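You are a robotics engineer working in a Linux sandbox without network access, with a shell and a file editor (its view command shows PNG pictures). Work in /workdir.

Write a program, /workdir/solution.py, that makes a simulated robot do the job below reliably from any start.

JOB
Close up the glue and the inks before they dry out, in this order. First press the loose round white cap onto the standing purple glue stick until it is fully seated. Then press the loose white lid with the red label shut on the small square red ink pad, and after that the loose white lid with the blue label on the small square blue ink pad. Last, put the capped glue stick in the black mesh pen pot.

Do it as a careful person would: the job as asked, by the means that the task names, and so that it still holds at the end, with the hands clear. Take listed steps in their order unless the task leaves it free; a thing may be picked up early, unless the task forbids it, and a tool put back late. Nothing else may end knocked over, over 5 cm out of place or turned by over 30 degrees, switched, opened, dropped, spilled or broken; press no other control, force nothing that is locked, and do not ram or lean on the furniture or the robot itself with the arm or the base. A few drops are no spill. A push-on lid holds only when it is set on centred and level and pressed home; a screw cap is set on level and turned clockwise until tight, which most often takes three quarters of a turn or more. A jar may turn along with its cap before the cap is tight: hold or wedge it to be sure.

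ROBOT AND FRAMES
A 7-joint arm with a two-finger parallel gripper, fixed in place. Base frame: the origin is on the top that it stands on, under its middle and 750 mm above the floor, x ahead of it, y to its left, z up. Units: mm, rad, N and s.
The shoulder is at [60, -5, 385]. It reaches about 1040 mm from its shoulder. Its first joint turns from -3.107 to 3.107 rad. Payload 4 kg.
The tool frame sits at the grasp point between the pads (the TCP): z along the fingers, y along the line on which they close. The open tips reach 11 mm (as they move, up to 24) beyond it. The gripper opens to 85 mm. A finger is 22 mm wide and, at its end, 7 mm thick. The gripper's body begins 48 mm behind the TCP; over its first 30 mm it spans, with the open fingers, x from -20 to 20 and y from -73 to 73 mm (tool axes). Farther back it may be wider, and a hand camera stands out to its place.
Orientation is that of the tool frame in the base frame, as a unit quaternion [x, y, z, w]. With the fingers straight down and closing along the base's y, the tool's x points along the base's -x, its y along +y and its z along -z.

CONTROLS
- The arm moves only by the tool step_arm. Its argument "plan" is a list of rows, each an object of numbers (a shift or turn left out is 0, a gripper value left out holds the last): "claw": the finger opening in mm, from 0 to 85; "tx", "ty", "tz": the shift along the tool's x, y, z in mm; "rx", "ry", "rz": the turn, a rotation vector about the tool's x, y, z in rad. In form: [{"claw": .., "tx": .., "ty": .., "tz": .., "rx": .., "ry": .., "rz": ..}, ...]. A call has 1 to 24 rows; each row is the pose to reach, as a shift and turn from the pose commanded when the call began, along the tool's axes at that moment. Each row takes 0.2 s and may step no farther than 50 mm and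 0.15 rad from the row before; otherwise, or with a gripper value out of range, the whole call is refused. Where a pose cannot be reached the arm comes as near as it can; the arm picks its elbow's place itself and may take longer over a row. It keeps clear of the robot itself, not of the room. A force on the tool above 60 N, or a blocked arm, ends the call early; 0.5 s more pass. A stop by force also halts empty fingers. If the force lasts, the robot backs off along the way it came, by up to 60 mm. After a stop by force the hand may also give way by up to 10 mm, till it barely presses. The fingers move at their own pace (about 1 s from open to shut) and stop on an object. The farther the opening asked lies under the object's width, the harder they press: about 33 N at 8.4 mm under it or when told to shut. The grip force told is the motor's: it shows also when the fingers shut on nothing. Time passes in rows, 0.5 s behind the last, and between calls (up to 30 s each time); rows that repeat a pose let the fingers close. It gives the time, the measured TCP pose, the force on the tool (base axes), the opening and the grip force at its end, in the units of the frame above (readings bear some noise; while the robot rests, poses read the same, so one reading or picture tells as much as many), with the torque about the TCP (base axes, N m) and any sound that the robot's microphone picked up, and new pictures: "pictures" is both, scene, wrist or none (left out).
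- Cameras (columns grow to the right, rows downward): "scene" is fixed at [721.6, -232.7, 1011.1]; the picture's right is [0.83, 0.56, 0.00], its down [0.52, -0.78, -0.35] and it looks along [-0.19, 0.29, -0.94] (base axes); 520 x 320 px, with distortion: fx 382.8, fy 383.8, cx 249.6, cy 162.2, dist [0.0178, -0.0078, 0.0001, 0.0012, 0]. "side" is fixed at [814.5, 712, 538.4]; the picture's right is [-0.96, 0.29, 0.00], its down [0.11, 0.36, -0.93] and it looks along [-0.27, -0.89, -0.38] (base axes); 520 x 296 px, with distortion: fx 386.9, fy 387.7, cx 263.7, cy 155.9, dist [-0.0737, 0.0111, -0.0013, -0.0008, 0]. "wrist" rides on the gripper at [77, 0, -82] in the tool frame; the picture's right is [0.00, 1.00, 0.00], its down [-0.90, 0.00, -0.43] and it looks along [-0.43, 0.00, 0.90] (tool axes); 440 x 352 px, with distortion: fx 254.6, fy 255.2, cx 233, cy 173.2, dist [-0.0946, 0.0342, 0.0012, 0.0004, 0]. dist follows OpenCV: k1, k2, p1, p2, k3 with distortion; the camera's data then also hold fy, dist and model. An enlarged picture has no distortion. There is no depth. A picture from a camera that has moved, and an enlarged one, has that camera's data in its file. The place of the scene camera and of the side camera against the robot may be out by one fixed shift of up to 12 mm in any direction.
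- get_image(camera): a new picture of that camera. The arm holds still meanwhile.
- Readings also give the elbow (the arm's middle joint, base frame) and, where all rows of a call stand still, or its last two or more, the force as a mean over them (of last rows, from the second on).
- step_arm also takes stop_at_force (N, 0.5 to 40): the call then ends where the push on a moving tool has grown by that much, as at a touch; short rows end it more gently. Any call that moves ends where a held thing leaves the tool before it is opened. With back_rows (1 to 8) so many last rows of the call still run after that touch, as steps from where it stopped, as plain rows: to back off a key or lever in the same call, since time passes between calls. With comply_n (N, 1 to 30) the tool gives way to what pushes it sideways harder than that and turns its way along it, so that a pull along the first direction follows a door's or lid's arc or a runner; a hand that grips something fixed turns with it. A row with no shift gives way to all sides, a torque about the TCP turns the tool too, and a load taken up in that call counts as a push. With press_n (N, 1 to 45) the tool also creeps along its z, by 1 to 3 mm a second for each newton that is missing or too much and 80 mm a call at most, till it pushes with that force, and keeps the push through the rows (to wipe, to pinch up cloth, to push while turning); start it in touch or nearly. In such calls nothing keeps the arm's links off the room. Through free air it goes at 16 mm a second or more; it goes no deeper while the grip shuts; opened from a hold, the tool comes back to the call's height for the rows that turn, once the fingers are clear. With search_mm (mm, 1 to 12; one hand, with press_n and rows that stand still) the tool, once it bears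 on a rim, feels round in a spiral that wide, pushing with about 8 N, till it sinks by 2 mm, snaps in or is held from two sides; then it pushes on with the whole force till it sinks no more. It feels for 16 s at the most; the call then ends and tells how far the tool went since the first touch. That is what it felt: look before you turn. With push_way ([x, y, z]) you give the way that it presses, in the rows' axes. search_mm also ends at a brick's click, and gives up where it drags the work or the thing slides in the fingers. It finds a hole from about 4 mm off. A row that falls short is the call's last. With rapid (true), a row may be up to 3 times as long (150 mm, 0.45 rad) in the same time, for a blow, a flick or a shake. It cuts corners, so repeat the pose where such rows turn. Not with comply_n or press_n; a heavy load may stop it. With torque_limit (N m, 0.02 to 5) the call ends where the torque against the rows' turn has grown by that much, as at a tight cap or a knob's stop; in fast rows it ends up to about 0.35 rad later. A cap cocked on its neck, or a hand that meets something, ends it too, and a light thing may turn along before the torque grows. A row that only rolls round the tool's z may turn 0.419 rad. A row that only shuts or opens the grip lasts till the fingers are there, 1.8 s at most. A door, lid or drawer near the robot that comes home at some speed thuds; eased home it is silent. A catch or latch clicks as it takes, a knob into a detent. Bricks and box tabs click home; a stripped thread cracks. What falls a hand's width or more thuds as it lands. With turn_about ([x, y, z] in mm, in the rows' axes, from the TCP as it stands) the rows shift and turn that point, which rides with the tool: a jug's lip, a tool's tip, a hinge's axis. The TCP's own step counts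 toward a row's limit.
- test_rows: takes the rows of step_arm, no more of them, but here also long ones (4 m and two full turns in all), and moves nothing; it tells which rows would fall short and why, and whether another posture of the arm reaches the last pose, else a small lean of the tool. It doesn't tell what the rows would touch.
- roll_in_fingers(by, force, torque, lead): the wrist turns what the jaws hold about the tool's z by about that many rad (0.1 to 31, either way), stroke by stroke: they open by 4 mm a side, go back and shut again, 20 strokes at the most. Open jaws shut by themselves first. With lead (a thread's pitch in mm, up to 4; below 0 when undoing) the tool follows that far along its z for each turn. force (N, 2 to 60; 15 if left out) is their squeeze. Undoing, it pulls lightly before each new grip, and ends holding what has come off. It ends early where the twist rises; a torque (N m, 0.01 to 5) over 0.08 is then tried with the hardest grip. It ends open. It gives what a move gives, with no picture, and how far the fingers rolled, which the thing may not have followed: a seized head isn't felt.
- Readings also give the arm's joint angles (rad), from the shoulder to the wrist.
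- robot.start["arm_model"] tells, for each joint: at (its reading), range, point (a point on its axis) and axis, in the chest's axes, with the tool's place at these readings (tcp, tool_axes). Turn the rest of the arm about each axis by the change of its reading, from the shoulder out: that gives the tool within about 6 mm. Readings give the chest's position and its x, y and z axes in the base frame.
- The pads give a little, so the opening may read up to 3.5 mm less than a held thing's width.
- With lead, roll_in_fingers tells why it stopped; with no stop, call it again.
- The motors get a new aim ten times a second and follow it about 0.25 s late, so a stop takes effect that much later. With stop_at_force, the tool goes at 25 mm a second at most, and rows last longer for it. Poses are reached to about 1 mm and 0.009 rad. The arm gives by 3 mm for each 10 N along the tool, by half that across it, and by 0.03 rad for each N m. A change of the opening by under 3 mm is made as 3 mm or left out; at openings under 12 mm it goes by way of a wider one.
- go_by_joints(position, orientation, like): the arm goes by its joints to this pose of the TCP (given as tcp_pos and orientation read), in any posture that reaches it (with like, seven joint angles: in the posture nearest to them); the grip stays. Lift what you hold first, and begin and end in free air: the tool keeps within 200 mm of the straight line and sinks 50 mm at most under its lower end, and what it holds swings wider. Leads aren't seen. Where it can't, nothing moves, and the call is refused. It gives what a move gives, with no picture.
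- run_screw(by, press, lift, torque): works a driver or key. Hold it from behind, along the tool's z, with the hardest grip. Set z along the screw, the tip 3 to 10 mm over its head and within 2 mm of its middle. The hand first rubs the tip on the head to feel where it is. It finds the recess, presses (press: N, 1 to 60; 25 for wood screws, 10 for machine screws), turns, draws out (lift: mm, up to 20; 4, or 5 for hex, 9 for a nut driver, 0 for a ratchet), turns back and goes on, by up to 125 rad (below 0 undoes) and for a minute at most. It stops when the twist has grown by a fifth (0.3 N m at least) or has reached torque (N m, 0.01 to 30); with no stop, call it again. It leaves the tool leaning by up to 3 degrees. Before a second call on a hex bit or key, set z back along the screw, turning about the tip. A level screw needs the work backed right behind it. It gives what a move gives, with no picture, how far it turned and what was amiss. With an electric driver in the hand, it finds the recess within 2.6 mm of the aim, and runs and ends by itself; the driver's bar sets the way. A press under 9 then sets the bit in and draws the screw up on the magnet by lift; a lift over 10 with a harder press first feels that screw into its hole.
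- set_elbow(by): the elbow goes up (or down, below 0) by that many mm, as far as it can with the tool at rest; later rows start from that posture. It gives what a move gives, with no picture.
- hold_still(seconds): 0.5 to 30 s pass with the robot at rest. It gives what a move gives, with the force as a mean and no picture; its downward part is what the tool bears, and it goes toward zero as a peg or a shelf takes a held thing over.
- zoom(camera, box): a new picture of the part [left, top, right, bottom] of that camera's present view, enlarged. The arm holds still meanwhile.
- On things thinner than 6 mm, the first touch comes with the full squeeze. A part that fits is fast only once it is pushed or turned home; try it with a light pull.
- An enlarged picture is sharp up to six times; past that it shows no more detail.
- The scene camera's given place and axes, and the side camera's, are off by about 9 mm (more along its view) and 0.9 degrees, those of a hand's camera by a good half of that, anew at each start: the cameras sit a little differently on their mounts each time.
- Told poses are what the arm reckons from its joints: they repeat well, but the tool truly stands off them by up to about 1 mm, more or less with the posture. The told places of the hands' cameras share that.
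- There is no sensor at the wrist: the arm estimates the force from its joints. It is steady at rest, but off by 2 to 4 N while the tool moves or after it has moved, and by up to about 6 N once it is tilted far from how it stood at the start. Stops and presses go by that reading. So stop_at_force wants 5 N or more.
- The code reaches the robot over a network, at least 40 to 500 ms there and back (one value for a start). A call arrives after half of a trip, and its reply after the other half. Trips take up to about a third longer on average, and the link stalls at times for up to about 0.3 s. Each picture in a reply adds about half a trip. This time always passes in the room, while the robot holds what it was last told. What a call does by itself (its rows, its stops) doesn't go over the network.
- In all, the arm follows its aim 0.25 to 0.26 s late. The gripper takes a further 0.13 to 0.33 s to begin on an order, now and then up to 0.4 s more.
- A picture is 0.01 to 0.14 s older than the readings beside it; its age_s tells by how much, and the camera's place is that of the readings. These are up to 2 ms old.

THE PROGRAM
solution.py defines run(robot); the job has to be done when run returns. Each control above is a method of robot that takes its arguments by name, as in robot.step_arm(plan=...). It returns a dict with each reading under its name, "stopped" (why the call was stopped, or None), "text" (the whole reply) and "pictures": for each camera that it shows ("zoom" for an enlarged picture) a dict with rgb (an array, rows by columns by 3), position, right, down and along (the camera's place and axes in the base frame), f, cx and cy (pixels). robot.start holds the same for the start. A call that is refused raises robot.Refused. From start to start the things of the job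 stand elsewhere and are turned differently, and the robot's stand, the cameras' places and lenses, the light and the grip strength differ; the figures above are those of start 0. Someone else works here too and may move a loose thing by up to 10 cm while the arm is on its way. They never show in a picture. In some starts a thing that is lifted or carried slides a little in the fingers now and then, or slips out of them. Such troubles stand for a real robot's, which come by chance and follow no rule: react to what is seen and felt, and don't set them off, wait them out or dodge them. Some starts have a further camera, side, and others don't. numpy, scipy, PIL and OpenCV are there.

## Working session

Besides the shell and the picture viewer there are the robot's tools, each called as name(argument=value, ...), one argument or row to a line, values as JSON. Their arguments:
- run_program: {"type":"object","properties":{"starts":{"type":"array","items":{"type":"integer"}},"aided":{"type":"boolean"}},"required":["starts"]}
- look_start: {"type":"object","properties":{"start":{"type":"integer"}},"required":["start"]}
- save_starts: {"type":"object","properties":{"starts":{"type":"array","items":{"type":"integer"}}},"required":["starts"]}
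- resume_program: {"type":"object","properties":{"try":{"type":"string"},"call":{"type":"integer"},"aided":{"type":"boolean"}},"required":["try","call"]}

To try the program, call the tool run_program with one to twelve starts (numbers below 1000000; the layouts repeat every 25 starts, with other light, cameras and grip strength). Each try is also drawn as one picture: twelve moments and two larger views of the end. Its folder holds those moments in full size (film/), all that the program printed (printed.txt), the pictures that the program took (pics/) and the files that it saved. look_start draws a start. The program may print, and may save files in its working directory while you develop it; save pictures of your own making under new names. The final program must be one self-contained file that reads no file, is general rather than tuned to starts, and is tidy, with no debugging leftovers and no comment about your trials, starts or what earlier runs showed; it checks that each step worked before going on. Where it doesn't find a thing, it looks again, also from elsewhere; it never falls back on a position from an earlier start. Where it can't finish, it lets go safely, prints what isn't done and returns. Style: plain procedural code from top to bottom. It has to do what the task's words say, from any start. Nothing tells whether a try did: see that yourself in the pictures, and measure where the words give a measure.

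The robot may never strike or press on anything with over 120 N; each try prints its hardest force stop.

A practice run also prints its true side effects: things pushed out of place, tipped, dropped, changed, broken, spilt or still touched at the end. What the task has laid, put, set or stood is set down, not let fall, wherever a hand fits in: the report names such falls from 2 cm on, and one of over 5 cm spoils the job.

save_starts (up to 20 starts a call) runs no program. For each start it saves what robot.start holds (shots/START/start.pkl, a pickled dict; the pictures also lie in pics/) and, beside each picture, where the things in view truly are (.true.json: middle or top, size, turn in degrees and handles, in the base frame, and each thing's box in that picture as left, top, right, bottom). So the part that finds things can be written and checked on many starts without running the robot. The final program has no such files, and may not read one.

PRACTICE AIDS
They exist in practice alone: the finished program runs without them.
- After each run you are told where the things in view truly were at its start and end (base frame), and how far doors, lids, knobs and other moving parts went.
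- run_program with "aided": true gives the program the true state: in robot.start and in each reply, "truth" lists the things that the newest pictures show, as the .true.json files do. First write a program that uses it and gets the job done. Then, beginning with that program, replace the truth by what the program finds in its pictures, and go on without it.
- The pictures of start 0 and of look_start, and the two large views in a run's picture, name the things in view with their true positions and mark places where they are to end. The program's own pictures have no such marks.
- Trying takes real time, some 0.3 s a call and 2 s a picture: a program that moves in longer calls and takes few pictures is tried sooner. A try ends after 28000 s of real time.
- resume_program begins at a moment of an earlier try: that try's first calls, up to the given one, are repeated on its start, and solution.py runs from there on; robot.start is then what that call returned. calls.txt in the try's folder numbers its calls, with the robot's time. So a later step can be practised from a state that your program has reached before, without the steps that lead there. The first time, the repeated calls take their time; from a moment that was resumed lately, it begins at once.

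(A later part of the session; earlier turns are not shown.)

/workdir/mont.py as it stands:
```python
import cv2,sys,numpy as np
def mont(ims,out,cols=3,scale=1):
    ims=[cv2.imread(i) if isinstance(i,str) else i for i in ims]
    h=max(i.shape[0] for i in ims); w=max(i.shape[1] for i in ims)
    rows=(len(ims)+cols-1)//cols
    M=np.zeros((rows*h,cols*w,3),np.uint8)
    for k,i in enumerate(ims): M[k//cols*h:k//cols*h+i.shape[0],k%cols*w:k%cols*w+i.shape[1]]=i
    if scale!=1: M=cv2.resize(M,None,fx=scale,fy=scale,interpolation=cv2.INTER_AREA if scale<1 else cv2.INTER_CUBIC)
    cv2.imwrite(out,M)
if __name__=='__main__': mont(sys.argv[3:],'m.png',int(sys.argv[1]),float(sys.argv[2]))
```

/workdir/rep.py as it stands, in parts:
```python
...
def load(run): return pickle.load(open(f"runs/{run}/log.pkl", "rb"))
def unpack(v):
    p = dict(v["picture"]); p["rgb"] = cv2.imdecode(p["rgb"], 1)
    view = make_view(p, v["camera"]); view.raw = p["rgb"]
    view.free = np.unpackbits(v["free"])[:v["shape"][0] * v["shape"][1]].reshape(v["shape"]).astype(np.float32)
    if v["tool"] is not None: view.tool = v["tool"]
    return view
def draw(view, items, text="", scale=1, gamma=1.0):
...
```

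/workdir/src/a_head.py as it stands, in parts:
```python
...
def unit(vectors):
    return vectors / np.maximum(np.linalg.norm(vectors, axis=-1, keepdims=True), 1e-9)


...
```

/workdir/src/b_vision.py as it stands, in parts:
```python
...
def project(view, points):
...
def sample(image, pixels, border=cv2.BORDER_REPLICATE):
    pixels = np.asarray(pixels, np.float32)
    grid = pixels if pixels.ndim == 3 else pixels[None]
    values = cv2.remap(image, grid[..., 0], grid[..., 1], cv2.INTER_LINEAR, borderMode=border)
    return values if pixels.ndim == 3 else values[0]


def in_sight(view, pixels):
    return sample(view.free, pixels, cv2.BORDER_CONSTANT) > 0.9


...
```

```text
truly, at the end (base frame, mm): purple glue stick middle [866.0, -33.0, 44.0], turned -5.0 degrees; red ink pad middle [430.0, -190.0, 10.0], turned 85.0 degrees; blue ink pad middle [427.0, 70.0, 10.0], turned 50.0 degrees; pen pot middle [675.0, -13.0, 49.0], turned -93.0 degrees; purple glue stick cap middle [866.0, -33.0, 83.0], turned -164.0 degrees; stamping platform lid middle [1040.0, -245.0, 14.0], turned to -0.3 degrees (shut 0.0, open 180.0); stamping platform middle [1040.0, -249.0, 9.0], turned 180.0 degrees; woof word stamp middle [1035.0, -265.0, 10.0], turned 0.0 degrees; white card scrap middle [610.0, -283.0, 0.0], its own corners [[665.0, -242.0, 0.0], [557.0, -241.0, 0.0], [556.0, -325.0, 0.0], [664.0, -326.0, 0.0]], 100% lying open
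truly, parts that move: stamping platform lid turns from 0 (shut) to 180 (open) degrees: -0.3 at the start, -0.3 to -0.3 on the way, -0.3 at the end; stamp case lid turns from 0 (shut) to 178 (open) degrees: -0 at the start, -0 to -0 on the way, -0 at the end
heard: snap None
   press [ 0.3 -0.1 -1.9] [-4.7  2.2 34.5] heard: snap None
   press [ 0.5 -0.3 -1.9] [-6.1  2.8 41.5] heard: snap None
   press [ 0.9 -0.7 -1.8] [-6.3  3.8 47.9] heard: snap None
      #59   measure red lid wrist 0.79 [ 430.54 -189.93   12.98] [ -0.1   0.3 173.3]
   sounds heard: snap
red True
   wide blue pad 0.67 [427.7  71.3   0.1]
      #63   measure blue pad wrist 0.64 [426.76  70.81  -0.03] [ 0.   0.  49.7]
   wide blue lid 0.74 [340.1  -8.5  -0.1]
      #67   measure blue lid wrist 0.89 [340.    -9.15   0.51] [  0.   -0.  179.9]
   plan blue lid 0.66 ((array([0., 0., 0.]), np.float64(-0.031717873847062414)), 50)
      #68   measure blue lid wrist 0.86 [340.17  -9.68   0.58] [ -0.   -0.  179.9]
      #69   measure blue pad wrist 0.72 [426.57  70.06   0.32] [ 0.1  0.1 49.6]
      #70   grip blue lid 0.65 [ 0.25 -0.01  0.06] [ 0.   0.1 -0.1] 50.0
   line up [-0.25  0.25 -0.81]
   lowered [ 0.55 -0.25  1.51] [-1.  -1.2  2.5]  stopped in row 3: the force on the tool changed by as much as was asked; the commanded pose now lies on the row's line, as far along as the tool got
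      #71   measure blue lid wrist 0.73 [425.7   70.3   13.88] [   0.    -0.3 -130.5]
   line up [-0.23  0.24  0.1 ]
   touch [ 0.83 -0.24 -0.8 ] [-0.5 -0.6  0.5] 
   press [ 0.5  0.1 -0.2] [-0.2  0.2  6.9]  None
   press [ 0.7  0.  -0.4] [-0.8 -0.2 13.9]  None
   press [ 0.4  0.  -1.8] [-1.  -0.9 19. ] heard: snap None
   press [ 0.5  0.1 -1.9] [-1.9 -0.9 26.1] heard: snap None
   press [ 0.6  0.1 -2. ] [-2.6 -1.1 31.1] heard: snap None
   press [ 0.7  0.2 -2. ] [-2.8 -1.1 38.2] heard: snap None
   press [ 0.8  0.3 -2. ] [-2.5 -0.9 44.9] heard: snap None
   press [ 0.8  0.7 -1.9] [-3.5 -1.2 52.1] heard: snap None
      #72   measure blue lid wrist 0.88 [426.63  70.94  12.96] [   0.1   -0.2 -130.5]
   sounds heard: snap
blue True
   wide pot 0.54 [677.3 -12.2  -0.2]
      #75   measure pot wrist 0.56 [675.03 -13.35   0.16] [ 0.  0. -0.]
   tile capped stick 0.16 [ 241.9 -263.9    0. ]
      #83   measure capped stick scene 0.12 [ 249.57 -256.19    0.03] [-0.  -0.1 -0. ]
   tile capped stick 0.16 [ 173.7 -202.3   -0. ]
      #85   measure capped stick scene 0.11 [ 175.07 -200.79    0.01] [ 0.  0. -0.]
   tile capped stick 0.14 [  36.1 -364.1   -0. ]
      #87   measure capped stick scene 0.13 [  37.63 -364.75   -0.03] [-0.1 -0.  -0. ]
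   tile capped stick 0.72 [867.5 -29.4  -0.3]
      #93   measure capped stick side 0.64 [867.28 -28.77  -0.72] [0.1 0.2 0. ]
pot False

start 13: the program ran to its end; ended at 190 s after 180 calls; force stops 0; side effects: none; picture: runs/011_start13/film.png
truly, at the start (base frame, mm): purple glue stick middle [552.0, -160.0, 44.0], turned -152.0 degrees; red ink pad middle [699.0, -149.0, 10.0], turned -139.0 degrees; blue ink pad middle [589.0, 31.0, 10.0], turned -125.0 degrees; pen pot middle [1019.0, -69.0, 49.0], turned -31.0 degrees
truly, at the end (base frame, mm): purple glue stick middle [554.0, -161.0, 44.0], turned -152.0 degrees; red ink pad middle [699.0, -148.0, 10.0], turned -139.0 degrees; blue ink pad middle [589.0, 32.0, 10.0], turned -125.0 degrees; pen pot middle [1019.0, -69.0, 49.0], turned -31.0 degrees; stamping platform lid middle [1040.0, -245.0, 14.0], turned to -0.3 degrees (shut 0.0, open 180.0); red ink pad lid middle [699.0, -148.0, 18.0], turned 131.0 degrees; stamping platform middle [1040.0, -249.0, 9.0], turned 180.0 degrees; woof word stamp middle [1035.0, -265.0, 10.0], turned 0.0 degrees; blue ink pad lid middle [589.0, 32.0, 18.0], turned 145.0 degrees; purple glue stick cap middle [554.0, -161.0, 83.0], turned 105.0 degrees; cream card middle [1230.0, -191.0, 0.0], its own corners [[1280.0, -150.0, 0.0], [1175.0, -157.0, 0.0], [1180.0, -231.0, 0.0], [1285.0, -224.0, 0.0]], 100% lying open; kraft card offcut middle [960.0, -425.0, 0.0], its own corners [[1000.0, -431.0, 0.0], [945.0, -388.0, 0.0], [920.0, -420.0, 0.0], [975.0, -463.0, 0.0]], 100% lying open; white card scrap middle [610.0, -283.0, 0.0], its own corners [[665.0, -242.0, 0.0], [557.0, -241.0, 0.0], [556.0, -325.0, 0.0], [664.0, -326.0, 0.0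]], 100% lying open
truly, parts that move: stamping platform lid turns from 0 (shut) to 180 (open) degrees: -0.3 at the start, -0.3 to -0.3 on the way, -0.3 at the end; stamp case lid turns from 0 (shut) to 178 (open) degrees: -0 at the start, -0 to -0 on the way, -0 at the end
   0.    0. -180.]
   plan blue lid 0.65 ((array([0., 0., 0.]), np.float64(-0.03468901385171248)), 50)
      #71   measure blue lid wrist 0.82 [339.94  -9.79  -0.17] [   0.1    0.  -180. ]
      #72   measure blue pad wrist 0.76 [588.78  31.04  -0.07] [ 0.  -0.  54.7]
      #73   grip blue lid 0.62 [0.17 0.01 0.38] [ 0.1 -0.  -0.2] 50.0
   line up [ 0.39 -0.35  0.45]
   lowered [-0.49  0.75  1.65] [-0.6  0.  -0.2]  stopped in row 3: the force on the tool changed by as much as was asked; the commanded pose now lies on the row's line, as far along as the tool got
      #74   measure blue lid wrist 0.70 [588.26  31.82  13.17] [  0.4   0.3 144.8]
   line up [0.33 0.75 0.4 ]
   touch [-0.13 -0.85 -0.2 ] [-0.9 -0.6  1.5] 
   press [ 0.2  0.1 -0.2] [-1.1 -1.5  4.7]  None
   press [ 0.3  0.  -0.4] [-2.2 -1.2 10. ]  None
   press [ 0.3 -0.3 -1.5] [-4.3 -1.2 14.3] heard: snap None
   press [ 0.4 -0.2 -1.6] [-5.1 -2.1 19.3] heard: snap None
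   press [ 0.6 -0.2 -1.7] [-6.3 -2.2 23.3] heard: snap None
   press [ 0.8 -0.1 -1.8] [-6.1 -2.5 27.9] heard: snap None
   press [ 1.   0.  -1.7] [-8.  -2.4 34. ] heard: snap None
   press [ 1.2  0.1 -1.6] [-8.1 -2.7 39.1] heard: snap None
   press [ 1.5  0.2 -1.6] [-7.9 -2.8 43.8] heard: snap None
   press [ 1.9  0.1 -1.7] [-8.6 -2.1 48.8] heard: snap None
      #75   measure blue lid wrist 0.85 [588.79  32.68  12.18] [  0.2   0.2 144.7]
   sounds heard: snap
blue True
   wide pot 0.58 [1017.   -68.3   -0.2]
      #78   measure pot wrist 0.32 [1019.32  -67.34   -0.45] [ 0. -0. -0.]
   tile pot 0.13 [ 985.7 -129.8    0. ]
      #84   measure pot scene 0.11 [ 985.67 -131.47    0.01] [ 0.  0. -0.]
   tile pot 0.12 [959.9 378.6  -0. ]
      #86   measure pot scene 0.00 [954.45 380.54  -0.01] [ 0. -0. -0.]
   tile pot 0.11 [ 473.9 -395.5   -0. ]
      #88   measure pot scene 0.03 [ 472.12 -389.93   -0.03] [-0.  0.  0.]
   tile pot 0.28 [-108.4  157.5   -0. ]
      #94   measure pot side 0.12 [-109.51  164.19   -0.21] [ 0. -0. -0.]
   tile pot 0.21 [ 449.  -378.    -0.1]
      #96   measure pot side 0.13 [ 453.98 -374.12   -0.1 ] [-0. -0.  0.]
   tile pot 0.19 [  12.3 -653.5   -0.1]
      #98   measure pot side 0.09 [   2.28 -602.35    0.02] [-0. -0.  0.]
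   tile pot 0.61 [1013.1  -72.     0. ]
      #104   measure pot scene 0.45 [1010.93  -72.85   -0.03] [ 0.1 -0.   0. ]
   wide pot 0.59 [1016.9  -68.3   -0.2]
      #108   measure pot wrist 0.33 [1019.18  -67.73   -0.47] [ 0. -0.  0.]
   wide pot 0.02 [ 966.4 -200.     0. ]
pot False

start 14: the program ran to its end; ended at 46 s after 76 calls; force stops 0; side effects: none; picture: runs/011_start14/film.png
truly, at the start (base frame, mm): purple glue stick middle [340.0, 227.0, 44.0], turned 166.0 degrees; red ink pad middle [712.0, 170.0, 10.0], turned 13.0 degrees; blue ink pad middle [914.0, -90.0, 10.0], turned 42.0 degrees; pen pot middle [331.0, 113.0, 49.0], turned -40.0 degrees; brown ink pad lid middle [538.0, 522.0, 18.0], turned 33.0 degrees; kraft card offcut middle [240.0, 425.0, 0.0], its own corners [[200.0, 431.0, 0.0], [255.0, 388.0, 0.0], [280.0, 419.0, 0.0], [225.0, 462.0, 0.0]], 100% lying open; brown ink pad middle [538.0, 522.0, 10.0], turned 33.0 degrees; white card scrap middle [589.0, 283.0, 0.0], its own corners [[535.0, 241.0, 0.0], [643.0, 241.0, 0.0], [644.0, 325.0, 0.0], [536.0, 325.0, 0.0]], 100% lying open; woof word stamp middle [165.0, 265.0, 10.0], turned 180.0 degrees; red marker middle [425.0, 623.0, 6.0], turned 93.0 degrees; stamping platform lid middle [160.0, 245.0, 14.0], turned to -0.3 degrees (shut 0.0, open 180.0); gift box roof middle [240.0, 651.0, 69.0], turned to -0.0 degrees (shut 0.0, open 200.0); stamping platform middle [160.0, 249.0, 9.0], turned 0.0 degrees; red marker cap middle [483.0, 628.0, 7.0], turned 93.0 degrees; gold ink pad lid middle [628.0, 556.0, 18.0], turned -21.0 degrees; dog stamp middle [701.0, 372.0, 19.0], turned 0.0 degrees
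truly, at the end (base frame, mm): purple glue stick middle [340.0, 227.0, 44.0], turned 166.0 degrees; red ink pad middle [712.0, 170.0, 10.0], turned 13.0 degrees; blue ink pad middle [914.0, -90.0, 10.0], turned 42.0 degrees; pen pot middle [331.0, 113.0, 49.0], turned -40.0 degrees; stamping platform lid middle [160.0, 245.0, 14.0], turned to -0.3 degrees (shut 0.0, open 180.0); woof word stamp middle [165.0, 265.0, 10.0], turned 180.0 degrees; stamping platform middle [160.0, 249.0, 9.0], turned 0.0 degrees; purple glue stick cap middle [640.0, 100.0, 15.0], turned 0.0 degrees; white card scrap middle [589.0, 283.0, 0.0], its own corners [[535.0, 241.0, 0.0], [643.0, 241.0, 0.0], [644.0, 325.0, 0.0], [536.0, 325.0, 0.0]], 100% lying open; kraft card offcut middle [240.0, 425.0, 0.0], its own corners [[200.0, 431.0, 0.0], [255.0, 388.0, 0.0], [280.0, 419.0, 0.0], [225.0, 462.0, 0.0]], 100% lying open
truly, parts that move: stamping platform lid turns from 0 (shut) to 180 (open) degrees: -0.3 at the start, -0.3 to -0.3 on the way, -0.3 at the end; gift box roof turns from 0 (shut) to 200 (open) degrees: -0 at the start, -0 to -0 on the way, -0 at the end; stamp case lid turns from 0 (shut) to 178 (open) degrees: -0 at the start, -0 to -0 on the way, -0 at the end
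54.53   0.12] [ 0. -0.  0.]
   tile red pad 0.64 [724.5 174.2  -0. ]
      #19   measure red pad scene 0.71 [725.15 173.9   -0.05] [-0.  -0.  13.1]
   tile blue lid 0.70 [872.7  14.3   0. ]
      #24   measure blue lid scene 0.77 [873.65  14.06   0.13] [ 0. -0. -0.]
   tile blue pad 0.70 [927.1 -86.2  -0. ]
      #29   measure blue pad scene 0.61 [927.87 -86.08  -0.03] [-0.  -0.  41.9]
   tile pot 0.66 [346.6 115.3   0. ]
      #35   measure pot scene 0.56 [347.89 113.6    0.  ] [-0. -0.  0.]
   wide stick 0.30 [336.5 223.8  -0.3]
      #38   measure stick wrist 0.22 [336.47 222.72  -0.32] [-0. -0. -0.]
   tile stick 0.61 [353.5 229.9  -0. ]
      #44   measure stick scene 0.66 [354.78 228.99  -0.03] [ 0.2 -0.3  0. ]
   wide stick 0.26 [336.6 223.7  -0.2]
      #47   measure stick wrist 0.22 [337.03 222.9   -0.38] [-0.3  0.1 -0. ]
cap False
   wide red pad 0.41 [705.4 167.8  -0. ]
      #52   measure red pad wrist 0.33 [707.5  167.3   -0.15] [-0.  -0.1 13.3]
   tile red pad 0.37 [725.9 173.7   0. ]
      #58   measure red pad scene 0.41 [725.13 173.78  -0.02] [-0.  -0.  13.2]
   tile red pad 0.33 [709.1 696.    0. ]
      #60   measure red pad scene 0.24 [713.79 695.53  -0.01] [0.  0.  0.9]
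   tile red pad 0.25 [710.6 774.2  -0. ]
      #62   measure red pad scene 0.20 [713.19 773.69  -0.05] [-0.  0.  1.]
   tile red pad 0.75 [708.6 172.7  -0.1]
      #68   measure red pad side 0.72 [709.49 171.62  -0.12] [-0.  -0.  12.5]
   wide red pad 0.39 [704.6 167.9  -0. ]
      #72   measure red pad wrist 0.37 [706.7  167.29  -0.19] [-0.  -0.1 12.8]
red False
   wide blue pad 0.45 [908.5 -91.7   0.2]
      #77   measure blue pad wrist 0.34 [906.71 -89.74   0.58] [ 0.  -0.  42.2]
   wide blue pad 0.07 [860.4   5.2  -0. ]
   tile blue pad 0.23 [932.7 -95.8  -0. ]
      #83   measure blue pad scene 0.17 [933.74 -93.74   0.01] [ 0.   0.  80.7]
   tile blue pad 0.80 [909.7 -89.4   0. ]
      #89   measure blue pad side 0.74 [909.6  -90.07  -0.18] [ 0.   0.1 41.7]
   wide blue pad 0.43 [906.3 -89.1   0.1]
      #93   measure blue pad wrist 0.38 [907.82 -88.33   0.31] [ 0.   0.  42.2]
   wide blue pad 0.07 [856.5   6.3  -0. ]
blue False
   wide pot 0.14 [327.2 110.2  -0.1]
      #97   measure pot wrist 0.23 [327.66 109.22  -0.15] [-0.  0. -0.]
   tile pot 0.54 [346.1 114.9   0. ]
      #103   measure pot scene 0.40 [347.27 115.35   0.03] [-0.1 -0.  -0. ]
   wide pot 0.18 [327.6 110.3  -0.2]
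      #107   measure pot wrist 0.27 [327.35 111.93  -0.19] [-0. -0. -0.]
pot False
```

```bash
cd /workdir && for s in 3 4 7 8 9 10 11 12 13 14; do echo "== $s"; grep -E "^(cap|red|blue|pot|hand|The)|lowered|grip cap |grip red|grip blue" runs/011_start$s/printed.txt | cut -c1-86 | uniq | head -30; done; grep -n "" runs/011_start12/printed.txt | sed -n '/blue True/,$p' | head -3
```

```text
== 3
hand camera: support 0.95 [ 81.4    1.51 -88.63]
The cap has slipped out of the fingers.
cap False
      #92   grip red lid 0.71 [ 0.3  -0.01  0.16] [-0.1  0.1  0.2] 50.0
   lowered [-0.4  -0.2   1.09] [-1.4 -1.9  0.8]  stopped in row 3: the force on the to
red True
The blue lid has slipped out of the fingers.
      #114   grip blue lid 0.69 [0.28 0.01 0.06] [-0.1  0.1  0. ] 50.0
   lowered [0.13 0.27 1.25] [ 1.4 -2.   0.7]  stopped in row 3: the force on the tool 
blue True
pot False
== 4
hand camera: support 0.77 [ 77.99   3.15 -80.46]
      #47   grip cap 0.41 [1.65 1.39 4.11] [-6.   6.2  0. ] 25.2
   lowered [ 0.44 -0.1   1.14] [-0.2  0.9  1.3]  stopped in row 6: the force on the to
cap True
      #60   grip red lid 0.61 [-0.82 -0.01 -0.39] [0.1 0.2 0.3] 50.0
   lowered [0.64 0.71 1.75] [-0.3 -0.6  1. ]  stopped in row 3: the force on the tool 
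red True
      #73   grip blue lid 0.67 [-0.07 -0.02 -0.24] [ 0.1  0.  -0.1] 50.0
   lowered [-0.09 -0.24  1.89] [ 0.1 -0.7  1. ]  stopped in row 3: the force on the to
blue True
   lowered [ 0.62  0.28 -0.94] [ 0.6 -2.9  1.9]  None
pot True
== 7
hand camera: support 0.97 [ 72.43  -0.37 -87.31]
      #45   grip cap 0.30 [-0.17 -0.08 -0.43] [-0.3  0.  -0. ] 25.3
   lowered [-0.15 -0.1  12.77] [0.  1.5 0.2]  stopped in row 4: the force on the tool 
      #47   grip cap 0.31 [-0.11 -0.12 -0.1 ] [-0.4 -0.5  0. ] 25.3
   lowered [-0.48 -1.08 13.  ] [ 0.6 -1.1  0. ]  stopped in row 4: the force on the to
      #49   grip cap 0.31 [-0.07 -0.05 -0.02] [-0.3 -0.6  0. ] 25.3
   lowered [-0.53 -0.59  0.84] [ 1.8  0.4 -0.5]  stopped in row 6: the force on the to
cap True
      #63   grip red lid 0.71 [ 0.64 -0.02 -0.19] [-0.  0. -0.] 49.9
   lowered [-0.29  0.49  1.51] [ 0.8 -0.1  0. ]  stopped in row 3: the force on the to
red True
      #77   grip blue lid 0.71 [ 0.11  0.01 -0.12] [ 0.  -0.  -0.2] 49.9
   lowered [-0.39 -0.67  1.54] [0.7 0.7 0.9]  stopped in row 3: the force on the tool 
blue True
pot False
== 8
hand camera: support 0.99 [ 73.18   2.72 -79.61]
      #109   grip cap 0.28 [-0.71 -0.19  0.01] [-0.   0.1  0. ] 24.5
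   lowered [0.48 0.68 0.71] [-0.8 -1.7  1.4]  stopped in row 6: the force on the tool 
cap True
      #123   grip red lid 0.66 [-0.18 -0.    0.08] [-0.  -0.  -0.1] 50.0
   lowered [0.21 0.31 1.13] [ 0.2 -1.5  0.5]  stopped in row 3: the force on the tool 
red True
The blue lid has slipped out of the fingers.
blue False
   lowered [-1.15 -0.03  1.03] [-0.6 -1.   0.6]  stopped in row 24: the force on the t
pot True
== 9
hand camera: support 0.98 [ 73.58  -0.23 -75.04]
      #45   grip cap 0.73 [-0.43  0.02  0.47] [ 0.2 -0.1  0. ] 24.8
   lowered [ 0.4  -0.32  1.41] [0.1 1.  1.2]  stopped in row 6: the force on the tool 
cap True
      #58   grip red lid 0.62 [-0.26  0.02  0.46] [-0.  -0.1  0. ] 50.0
   lowered [ 0.71 -0.74  0.98] [-2.   0.3  1.9]  stopped in row 3: the force on the to
red True
      #71   grip blue lid 0.69 [-0.29 -0.01  0.23] [ 0.  -0.   0.1] 50.0
   lowered [-0.34  0.21  1.16] [-0.8  0.2  0.6] heard: snap stopped in row 3: the forc
blue True
   lowered [-0.38 -0.61  0.44] [-0.6  0.1  1.2]  stopped in row 24: the force on the t
pot True
== 10
hand camera: support 0.98 [ 70.86   1.57 -83.9 ]
      #133   grip cap 0.44 [-0.14 -0.44  0.72] [-0.2 -0.1  0. ] 24.7
   lowered [-0.25 -0.3   1.19] [-1.8 -1.7  2.1]  stopped in row 6: the force on the to
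cap True
      #146   grip red lid 0.68 [-0.15  0.01  0.53] [-0.1 -0.  -0. ] 50.2
   lowered [-0.93  0.32  2.89] [ 0.1 -0.8 -0.5]  stopped in row 3: the force on the to
      #148   grip red lid 0.70 [0.25 0.   0.02] [-0.1 -1.8  0. ] 50.2
   lowered [-0.48  0.64  1.47] [ 0.3 -1.8  3.2]  stopped in row 3: the force on the to
red True
      #161   grip blue lid 0.69 [-0.52  0.03  0.72] [-0.   0.  -0.1] 50.2
   lowered [0.24 0.48 1.42] [-1.3 -0.3  0.5]  stopped in row 3: the force on the tool 
blue True
   lowered [-0.1  -1.08  0.56] [-0.1 -2.3  2.5]  stopped in row 24: the force on the t
pot True
== 11
hand camera: support 0.95 [ 78.53   1.87 -93.52]
      #44   grip cap 0.30 [0.9  0.13 0.15] [ 0.  -0.1  0. ] 24.8
   lowered [-0.17 -0.83  1.29] [ 2.   0.9 -0.7]  stopped in row 6: the force on the to
cap True
      #57   grip red lid 0.84 [ 0.88 -0.04  0.28] [ 0.1 -0.1 -0.2] 50.0
   lowered [ 0.81 -0.67  3.59] [ 2.   1.1 -0.4]  stopped in row 3: the force on the to
      #59   grip red lid 0.84 [0.13 0.01 0.12] [ 0.  -0.7 -0. ] 50.0
   lowered [0.92 0.09 1.84] [1.  1.6 0.8]  stopped in row 3: the force on the tool cha
red True
      #72   grip blue lid 0.87 [0.55 0.03 0.08] [-0.  -0.8  0.1] 50.0
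   lowered [ 2.14 -0.31  1.66] [ 1.7 -0.2  4. ]  None
blue True
   lowered [-0.46 -0.52  0.99] [ 1.9  0.1 -3.4]  stopped in row 24: the force on the t
pot True
== 12
hand camera: support 0.92 [ 80.24  -0.12 -87.12]
      #44   grip cap 0.85 [ 0.02 -0.02  0.15] [-0.1 -0.1  0. ] 24.8
   lowered [ 0.83 -0.05  0.29] [-2.1  0.3  5.5]  None
cap True
      #57   grip red lid 0.66 [0.07 0.03 0.21] [0.  0.1 0.1] 50.0
   lowered [0.14 0.75 1.42] [-0.9 -1.3  1.4]  stopped in row 3: the force on the tool 
red True
      #70   grip blue lid 0.65 [ 0.25 -0.01  0.06] [ 0.   0.1 -0.1] 50.0
   lowered [ 0.55 -0.25  1.51] [-1.  -1.2  2.5]  stopped in row 3: the force on the to
blue True
pot False
== 13
hand camera: support 0.96 [ 74.64  -1.8  -83.85]
      #47   grip cap 0.82 [-0.04 -0.14  0.18] [ 0.1 -0.   0. ] 25.2
   lowered [ 0.51 -0.38  1.16] [-0.7 -0.4 -0.2]  stopped in row 6: the force on the to
cap True
      #60   grip red lid 0.69 [ 0.16 -0.05  0.15] [-0.   0.1  0.4] 50.0
   lowered [0.72 0.05 1.54] [-0.8 -0.5  0.6]  stopped in row 3: the force on the tool 
red True
      #73   grip blue lid 0.62 [0.17 0.01 0.38] [ 0.1 -0.  -0.2] 50.0
   lowered [-0.49  0.75  1.65] [-0.6  0.  -0.2]  stopped in row 3: the force on the to
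blue True
pot False
== 14
hand camera: support 0.31 [ 73.76   1.99 -76.15]
cap False
red False
blue False
pot False
92:blue True
93:   wide pot 0.54 [677.3 -12.2  -0.2]
94:      #75   measure pot wrist 0.56 [675.03 -13.35   0.16] [ 0.  0. -0.]
```

```bash
cd /workdir && ls runs/011_start14/pics | head -20; head -12 runs/011_start14/calls.txt; python3 mont.py 3 1 runs/011_start14/pics/000_wrist.png $(ls runs/011_start14/pics/*zoom.png | head -3) $(ls runs/011_start4/pics/*zoom.png | head -2)
```

```text
000_scene.json
000_scene.png
000_side.json
000_side.png
000_wrist.json
000_wrist.png
005_zoom.json
005_zoom.png
008_zoom.json
008_zoom.png
009_zoom.json
009_zoom.png
010_zoom.json
010_zoom.png
011_zoom.json
011_zoom.png
012_zoom.json
012_zoom.png
013_zoom.json
013_zoom.png
1 2.8 s step_arm
2 4.4 s step_arm
3 5.5 s hold_still
4 5.5 s zoom
5 7.5 s step_arm
6 8.5 s hold_still
7 8.6 s zoom
8 8.8 s zoom
9 9.0 s zoom
10 9.1 s zoom
11 9.3 s zoom
12 9.4 s zoom
```

View /workdir/m.png

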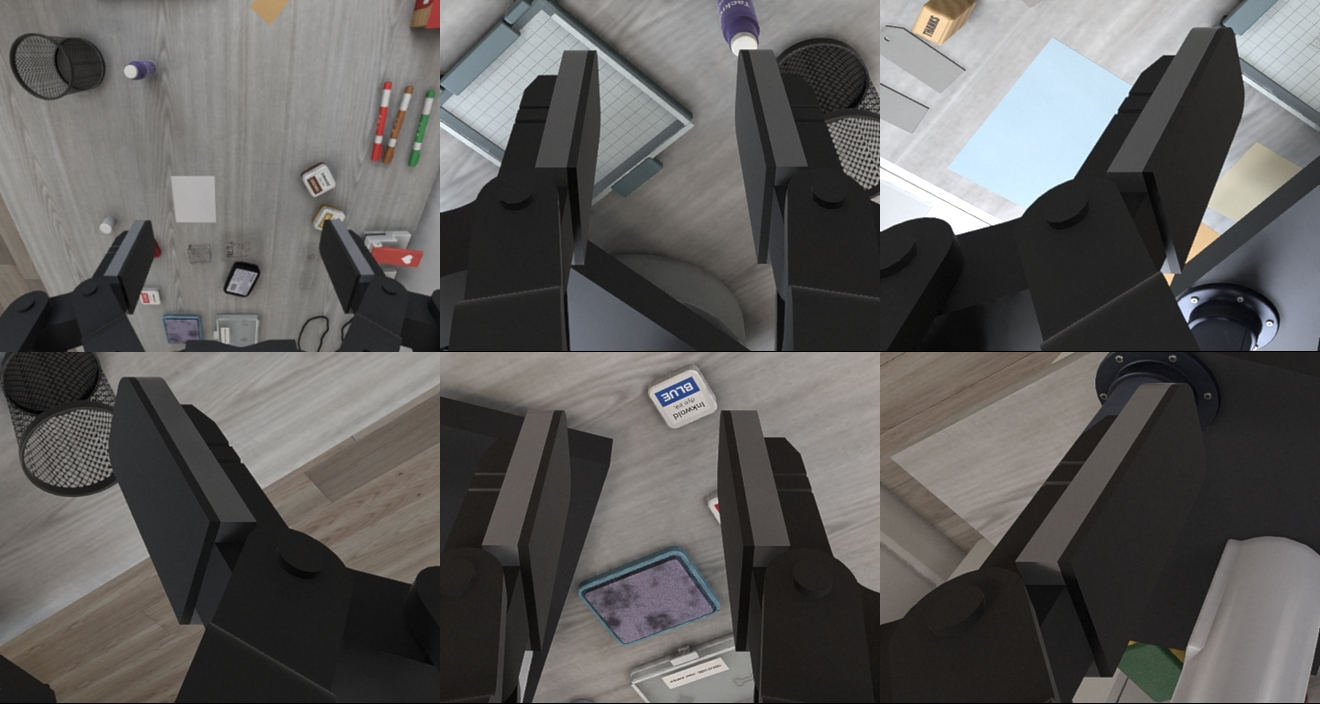

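```bash
cd /workdir && python3 rep.py 3 1 011_start7:82 011_start13:78 011_start9:76,82 011_start8:250 011_start4:78
```

```text
(no output)
```

View /workdir/m.png

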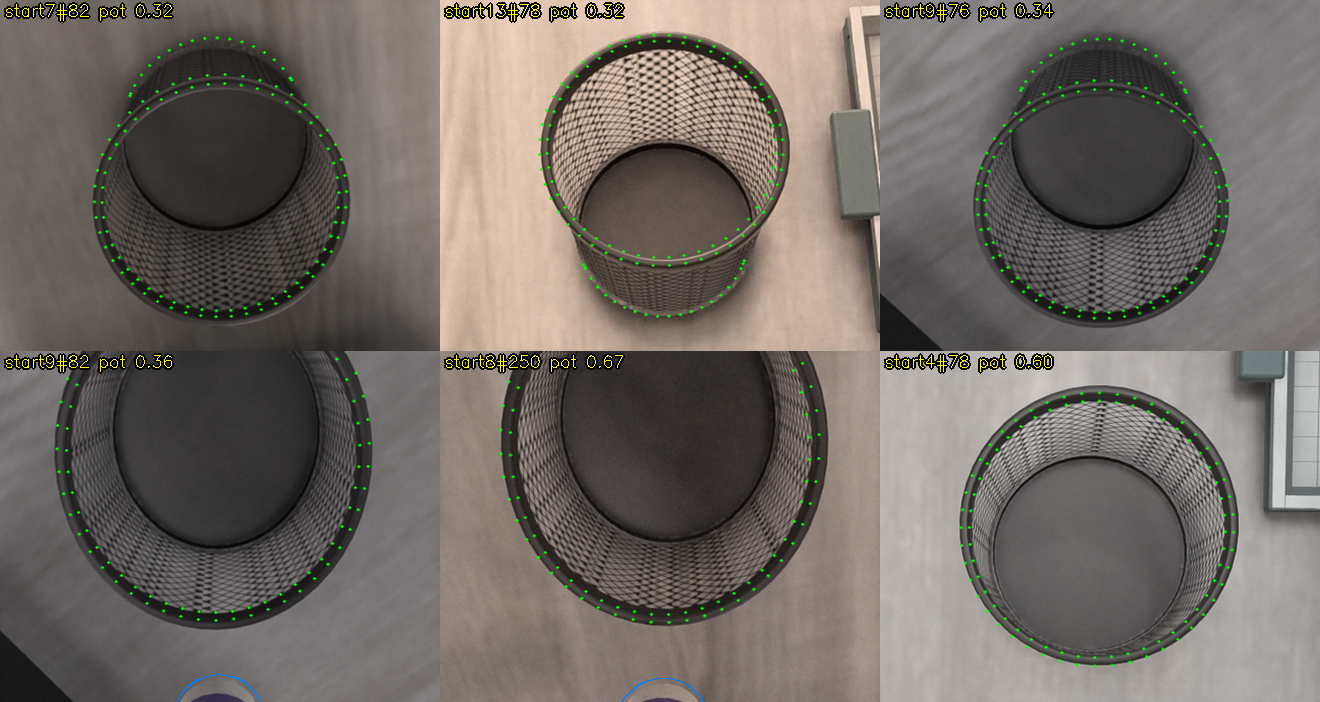

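```bash
cd /workdir && cat > truth.py <<'EOF'
import json,glob
def truth(start):
    d={}
    for s in (start%25, start%25+25):
        for f in glob.glob(f'shots/{s}/pics/*.true.json'):
            for t in json.load(open(f))['things']: d.setdefault(t['name'],t)
    return d
EOF
cat > p1.py <<'EOF'
from rep import *
from truth import truth
print(truth(7)['pen pot'])
rs=np.arange(33,44,.1); zs=np.r_[np.arange(-2,12,.25),np.arange(88,102,.25)]
M=np.zeros((len(zs),len(rs))); n=0
a=np.arange(120)*np.pi/60
for s in (4,7,8,9,10,11,12,13):
    c=np.array(truth(s)['pen pot']['centre'][:2],float)
    for k,e in enumerate(load(f'011_start{s}')):
        if e['kind']=='fit' and e['name']=='pot' and e['view']['tool'] is not None and np.linalg.norm(e['result'][0][:2,3]-c)<8:
            v=unpack(e['view']); g=np.log(v.rgb.mean(2)+10)
            gx,gy=cv2.Sobel(g,-1,1,0),cv2.Sobel(g,-1,0,1)
            def mp(c,rs,zs):
                P=np.stack(np.broadcast_arrays(c[0]+rs[None,:,None]*np.cos(a),c[1]+rs[None,:,None]*np.sin(a),zs[:,None,None]),-1)
                px=project(v,P); d=unit(np.roll(px,1,2)-np.roll(px,-1,2)); px2=px.reshape(-1,len(a),2)
                G=(sample(gx,px2)*-d[...,1].reshape(-1,len(a))+sample(gy,px2)*d[...,0].reshape(-1,len(a)))*in_sight(v,px2)
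                return G.mean(1).reshape(len(zs),len(rs))
            best=max(((np.abs(mp(c+(dx,dy),np.arange(39,42.5,.15),np.arange(94,99,.5))).max()+np.abs(mp(c+(dx,dy),np.arange(35,40,.15),np.arange(2,8,.5))).max(),dx,dy) for dx in np.arange(-2,2.1,.25) for dy in np.arange(-2,2.1,.25)))
            m=mp(c+best[1:],rs,zs); M+=m; n+=1
            i,j=np.unravel_index(m[56:].argmax(),m[56:].shape); i2,j2=np.unravel_index(m[56:].argmin(),m[56:].shape)
            i3,j3=np.unravel_index(m[:56].argmax(),m[:56].shape); i4,j4=np.unravel_index(m[:56].argmin(),m[:56].shape)
            print(s,k,np.round(best,2),'top',np.round([rs[j],zs[56+i],rs[j2],zs[56+i2]],1),'floor',np.round([rs[j3],zs[i3],rs[j4],zs[i4]],1))
M/=np.abs(M).max()
im=cv2.resize((127+127*M[::-1]).astype(np.uint8),None,fx=6,fy=6,interpolation=cv2.INTER_NEAREST)
cv2.imwrite('m.png',im)
EOF
python3 p1.py
```

```text
{'name': 'pen pot', 'centre': [-2.0, -225.0, 49.0], 'size': [80.0, 80.0, 98.0], 'yaw': 127.0, 'tilt': 0, 'foot_top_z': [0.0, 98.0]}
4 78 [ 4.26 -1.   -1.5 ] top [38.3 89.  41.1 95.2] floor [39.1 -0.5 39.8  2. ]
4 106 [ 4.5 -1.5 -2. ] top [37.4 93.2 40.6 98. ] floor [38.3  5.5 39.1  7.8]
7 82 [ 2.94 -0.25  1.  ] top [38.2 90.  41.  95.2] floor [37.8  6.8 39.1  7.5]
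7 110 [ 2.98 -0.25  1.5 ] top [38.5 88.5 41.2 94.2] floor [38.1  4.5 39.3  5.8]
8 244 [ 3.73  0.   -0.25] top [38.3 90.  41.  96.5] floor [37.9  6.  39.   8. ]
8 250 [ 3.58 -0.25  0.25] top [38.5 88.5 41.3 95. ] floor [39.4 -0.8 39.7  3.5]
9 76 [ 3.52  0.   -1.  ] top [38.5 88.  41.4 94. ] floor [38.1  3.2 39.5  4. ]
9 82 [ 3.39  0.   -0.25] top [38.5 88.5 41.4 94.5] floor [39.3 -0.5 39.9  2.2]
10 166 [ 3.91 -0.25 -0.75] top [38.5 88.  41.4 94.2] floor [39.5 -2.  39.6  4. ]
10 172 [ 5.06 -0.25  0.25] top [38.1 90.  41.  96.2] floor [39.4 -1.5 39.9  2.2]
11 77 [ 4.01 -2.   -0.25] top [38.2 90.5 41.2 96. ] floor [37.8  7.5 39.   8.8]
11 83 [ 4.46 -1.25 -0.25] top [38.5 88.8 41.3 94.8] floor [38.4  6.  39.   9. ]
12 75 [ 3.34 -1.    0.75] top [38.4 89.  41.4 94.5] floor [38.   5.2 39.3  6. ]
13 78 [4.35 0.75 0.25] top [38.5 89.  41.2 95. ] floor [39.9 -0.8 39.1  7. ]
13 108 [4.39 0.25 0.  ] top [38.5 89.2 41.1 95.5] floor [39.7  0.2 39.   7.8]
```

```bash
cd /workdir && cat > p2.py <<'EOF'
from rep import *
ims=[]
for run,key in (('011_start3','The cap'),('011_start3','The blue'),('011_start8','The blue')):
    lines=open(f'runs/{run}/printed.txt').read().splitlines()
    i=[k for k,l in enumerate(lines) if l.startswith(key)][0]
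    print("\n".join(l[:120] for l in lines[i-2:i+7]))
    k=int([l for l in lines[:i] if '#' in l][-1].split('#')[1].split()[0])
    L=load(run); name=L[k]['name']
    es=[(j,e) for j,e in enumerate(L) if j>k and e['name']==name and e['view']['tool'] is not None][:2]
    for j,e in es:
        v=unpack(e['view']); rs=[e['result']] if e['kind']=='fit' else e['result'][:1]
        ims.append(draw(v,[],f'{run} {j}'))
mont(ims,'m.png',3)
EOF
python3 p2.py; for s in 8 10; do grep -E "tile|measure" runs/011_start$s/printed.txt | head -24 | cut -c1-70; done
```

```text
   plan cap 0.86 ((array([ 0.        ,  0.08726646, -0.        ]), np.float64(-7.406213284254627e-18)), 25)
      #42   measure cap wrist 0.84 [559.96 -99.87  -0.24] [ 0.  -0.1  0. ]
The cap has slipped out of the fingers.
   wide stick 0.46 [787.7  84.6  -0.1]
      #45   measure stick wrist 0.49 [787.65  84.09   0.39] [ 0.  -0.2 -0. ]
   wide cap 0.54 [529.4 -92.6  -0. ]
      #49   measure cap wrist 0.31 [524.71 -92.84   0.1 ] [-0.  0.  0.]
   wide cap 0.17 [677.2  17.7   0. ]
      #51   measure cap wrist 0.07 [674.58  17.6    0.05] [0. 0. 0.]
   plan blue lid 0.37 ((array([0., 0., 0.]), np.float64(-0.03643760520200621)), 50)
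      #103   measure blue lid wrist 0.81 [340.03  -9.89  -0.26] [   0.1    0.  -179.9]
The blue lid has slipped out of the fingers.
   wide blue pad 0.54 [564.2 108.5  -0.1]
      #107   measure blue pad wrist 0.65 [563.46 107.99  -0.3 ] [ 0.  -0.  12.9]
   wide blue lid 0.63 [338.4  -8.5  -0.1]
      #111   measure blue lid wrist 0.86 [337.91  -8.77  -0.18] [ -0.1   0.  176.8]
   plan blue lid 0.56 ((array([0., 0., 0.]), np.float64(0.02388891218285504)), 50)
      #112   measure blue lid wrist 0.78 [337.46  -8.59  -0.1 ] [ -0.1  -0.  176.8]
   plan blue lid 0.12 ((array([0., 0., 0.]), np.float64(0.014652083036595438)), 50)
      #134   measure blue lid wrist 0.82 [659.62   9.98  -0.27] [-0.  -0.   0.1]
The blue lid has slipped out of the fingers.
   wide blue pad 0.56 [ 405.4 -101.8   -0. ]
      #138   measure blue pad wrist 0.72 [ 404.98 -102.17   -0.05] [ 0.  -0.  46.1]
   wide blue lid 0.16 [ 417.8 -113.1   -0.1]
      #142   measure blue lid wrist 0.10 [ 414.18 -117.17   -0.09] [   0.    -0.  -131.4]
   wide blue lid 0.14 [428.7 -76.5  -0. ]
      #144   measure blue lid wrist 0.09 [428.52 -76.04  -0.04] [  0.   -0.  -41.2]
   tile cap 0.91 [415.   83.2  -0. ]
      #4   measure cap scene 0.80 [414.81  83.91   0.03] [-0.   0.1  0
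   tile stick 0.15 [823.5 170.4   0. ]
      #9   measure stick scene 0.04 [819.93 172.19  -0.02] [ 0. -0.  0
   tile stick 0.14 [772.  168.4   0. ]
      #11   measure stick scene 0.10 [768.32 170.63   0.01] [0. 0. 0.]
   tile stick 0.13 [734.1 171.9   0. ]
      #13   measure stick scene 0.06 [732.11 171.95  -0.  ] [-0.  0.  
   tile red lid 0.70 [647.1 132.3   0. ]
      #19   measure red lid scene 0.76 [646.82 133.03   0.18] [-0.  -0
   tile red pad 0.76 [292.6 141.1   0. ]
      #24   measure red pad scene 0.68 [292.38 141.77   0.21] [ 0.   0
   tile blue lid 0.70 [635.8  -8.7   0. ]
      #29   measure blue lid scene 0.78 [635.88  -7.85   0.25] [-0.   
   tile blue pad 0.66 [ 377.7 -121.3    0. ]
      #34   measure blue pad scene 0.70 [ 377.99 -120.38    0.23] [-0.
   tile pot 0.76 [253.7 -48.4   0. ]
      #39   measure pot scene 0.35 [255.54 -45.62  -0.02] [-0. -0. -0.
   tile pot 0.19 [599.1 364.5   0. ]
      #41   measure pot scene 0.08 [596.43 366.03   0.01] [-0.  0. -0.
   tile pot 0.12 [ 509.6 -199.5    0. ]
      #43   measure pot scene 0.07 [ 507.73 -200.24   -0.  ] [-0.  0. 
   tile stick 0.42 [588.1  71.1   0. ]
      #49   measure stick side 0.13 [587.59  77.58   0.24] [-0.  -0.1 
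   tile cap 0.92 [283.9 412.7   0. ]
      #4   measure cap scene 0.86 [284.26 412.4   -0.  ] [ 0. -0. -0.]
   tile stick 0.14 [445.2 781.6   0. ]
      #9   measure stick scene 0.10 [446.23 778.93  -0.  ] [ 0.  0. -0
   tile stick 0.11 [485.6 724.9  -0. ]
      #11   measure stick scene 0.09 [495.29 734.13   0.01] [-0. -0.  
   tile stick 0.09 [487.6 967.1   0. ]
      #13   measure stick scene 0.08 [488.51 965.65  -0.01] [-0. -0.  
   tile red lid 0.25 [-58.1 875.   -0. ]
      #19   measure red lid scene 0.20 [-63.07 870.14  -0.  ] [  -0.  
   tile red lid 0.21 [-347.8  347.8    0. ]
      #21   measure red lid scene 0.16 [-366.13  324.39    0.  ] [  0.
   tile red lid 0.21 [268.9 495.9   0. ]
      #23   measure red lid scene 0.11 [306.88 497.93   0.01] [   0.  
   tile red pad 0.62 [296.5 514.5   0. ]
      #29   measure red pad scene 0.57 [295.45 513.31  -0.11] [-0.   0
   tile pot 0.57 [ 78.5 279.1   0. ]
      #43   measure pot scene 0.47 [ 79.06 277.59   0.14] [ 0. -0.  0.
   tile stick 0.28 [389.5 355.3   0. ]
      #48   measure stick side 0.13 [390.82 355.11  -0.08] [0. 0. 0.]
   tile red lid 0.34 [-192.8  673.7   -0. ]
      #54   measure red lid side 0.26 [-185.85  669.42    0.02] [ -0. 
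   tile red lid 0.33 [-163.8  902.     0. ]
      #56   measure red lid side 0.22 [-159.5   899.7     0.01] [   0.
```

View /workdir/m.png

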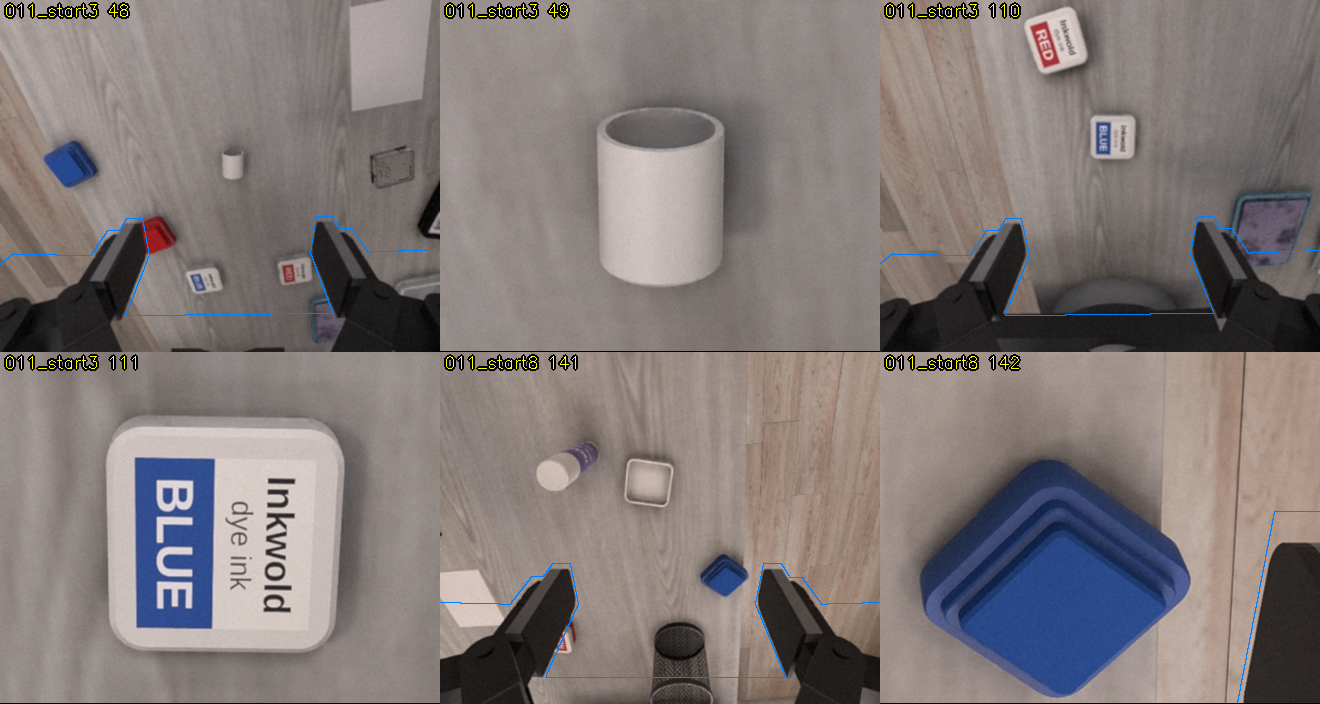

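```bash
cd /workdir && grep -c go_by_joints runs/01[01]_*/calls.txt | grep -v ":0"; cat > p3.py <<'EOF'
import glob,re,numpy as np
num=lambda s:[float(x) for x in s.split()]
for f in sorted(glob.glob('runs/01[01]_*/printed.txt')):
    L=open(f).read().splitlines(); snaps=[]; prev=None; seen={}
    for l in L:
        m=re.search(r'(press|touch) \[(.*?)\] \[(.*?)\](.*)',l)
        if m:
            F=num(m[3])[2]; s='snap' in m[4]
            if m[1]=='press' and s and prev and not prev[1]: snaps.append(f"{prev[0]:.0f}-{F:.0f}")
            if m[1]=='touch' and s: snaps.append('early')
            if 'blocked' in l: snaps.append(f'(blocked {prev[0]:.0f})')
            prev=(F,s)
        m=re.search(r'measure (.*?) (scene|side|wrist) (\S+) \[(.*?)\]',l)
        if m and float(m[3])>.45: seen.setdefault(m[1],{}).setdefault(m[2],np.array(num(m[4])[:2]))
    off={n:(d['wrist']-d['scene']).round().astype(int).tolist() for n,d in seen.items() if 'wrist' in d and 'scene' in d and n!='capped stick'}
    print(f[5:-12],snaps,list(off.values()))
EOF
python3 p3.py; grep -n "get_image" runs/011_start8/calls.txt; grep -n -B3 -A3 "go_by" runs/011_start8/calls.txt | head
```

```text
runs/010_start4/calls.txt:1
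runs/010_start5/calls.txt:1
runs/011_start8/calls.txt:2
010_start0 ['14-18', '(blocked 38)', '14-19', '16-19'] [[4, -2], [4, -3], [4, -2], [4, -3], [4, -3], [4, 0]]
010_start1 ['22-25', '(blocked 40)', '13-20', '14-18'] [[-14, 7], [-17, 14], [-13, 2], [-16, 2], [-17, 10], [-15, 15]]
010_start2 ['22-29', '11-12', '(blocked 22)', '9-13', '(blocked 35)'] [[10, 11], [10, 15], [12, 7], [11, 5], [9, 7], [8, 9], [9, 16]]
010_start3 ['18-21', '(blocked 36)', '13-17', '11-14'] [[23, -9], [25, -4], [22, -11], [21, -9], [21, -10], [22, -7], [27, -9]]
010_start4 ['20-24', '(blocked 45)', '16-18', '12-16'] [[6, -13], [1, -12], [9, -10], [8, -15], [11, -11], [11, -16], [0, -18]]
010_start5 ['16-20', '(blocked 30)', '17-19', '19-23'] [[1, -35], [-4, -36], [4, -37], [3, -35], [3, -39], [2, -36]]
011_start10 ['22-25', '19-22', '21-23'] [[-9, 5], [-9, 5], [-6, 6], [-9, 7]]
011_start11 ['12-17', '13-15', '18-21', '(blocked 25)'] [[-4, -3], [-3, 0], [-4, -5], [-5, -3], [-5, -5], [-6, -5], [-4, 1]]
011_start12 ['15-18', '(blocked 33)', '19-21', '14-19'] [[-3, 14], [-3, 16], [-3, 14], [-3, 16], [-2, 15], [-3, 11]]
011_start13 ['10-14', '11-13', '10-14'] [[5, 8], [5, 8], [5, 10], [5, 7], [6, 10], [7, 8]]
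011_start14 [] []
011_start3 ['13-17', '10-14'] [[23, -9], [25, -4], [22, -11], [21, -9], [21, -10], [22, -7], [27, -9]]
011_start4 ['18-20', '(blocked 43)', '17-21', '12-17'] [[6, -14], [1, -13], [9, -10], [8, -15], [12, -12], [11, -16], [0, -18]]
011_start7 ['11-16', '12-17', '12-16'] [[-12, -4], [-16, -9], [-14, -2], [-15, -3], [-12, -1], [-14, -6]]
011_start8 ['21-24', '17-20'] [[25, 16], [23, 17], [27, 15], [24, 18], [27, 18], [24, 17]]
011_start9 ['24-29', '16-21', 'early'] [[4, 3], [4, 6], [2, 6], [5, 4], [4, 7], [5, 3]]
63:63 45.5 s get_image
66:66 47.3 s get_image
108:108 91.1 s get_image
111:111 94.0 s get_image
147:147 133.4 s get_image
150:150 135.8 s get_image
162:162 149.1 s get_image
165:165 150.9 s get_image
242:242 195.3 s get_image
245:245 198.7 s get_image
32-32 18.8 s zoom
33-33 18.9 s zoom
34-34 22.4 s step_arm
35:35 27.7 s go_by_joints
36-36 27.8 s zoom
37-37 27.9 s zoom
38-38 27.9 s zoom
--
53-53 30.8 s zoom
54-54 30.9 s zoom
```

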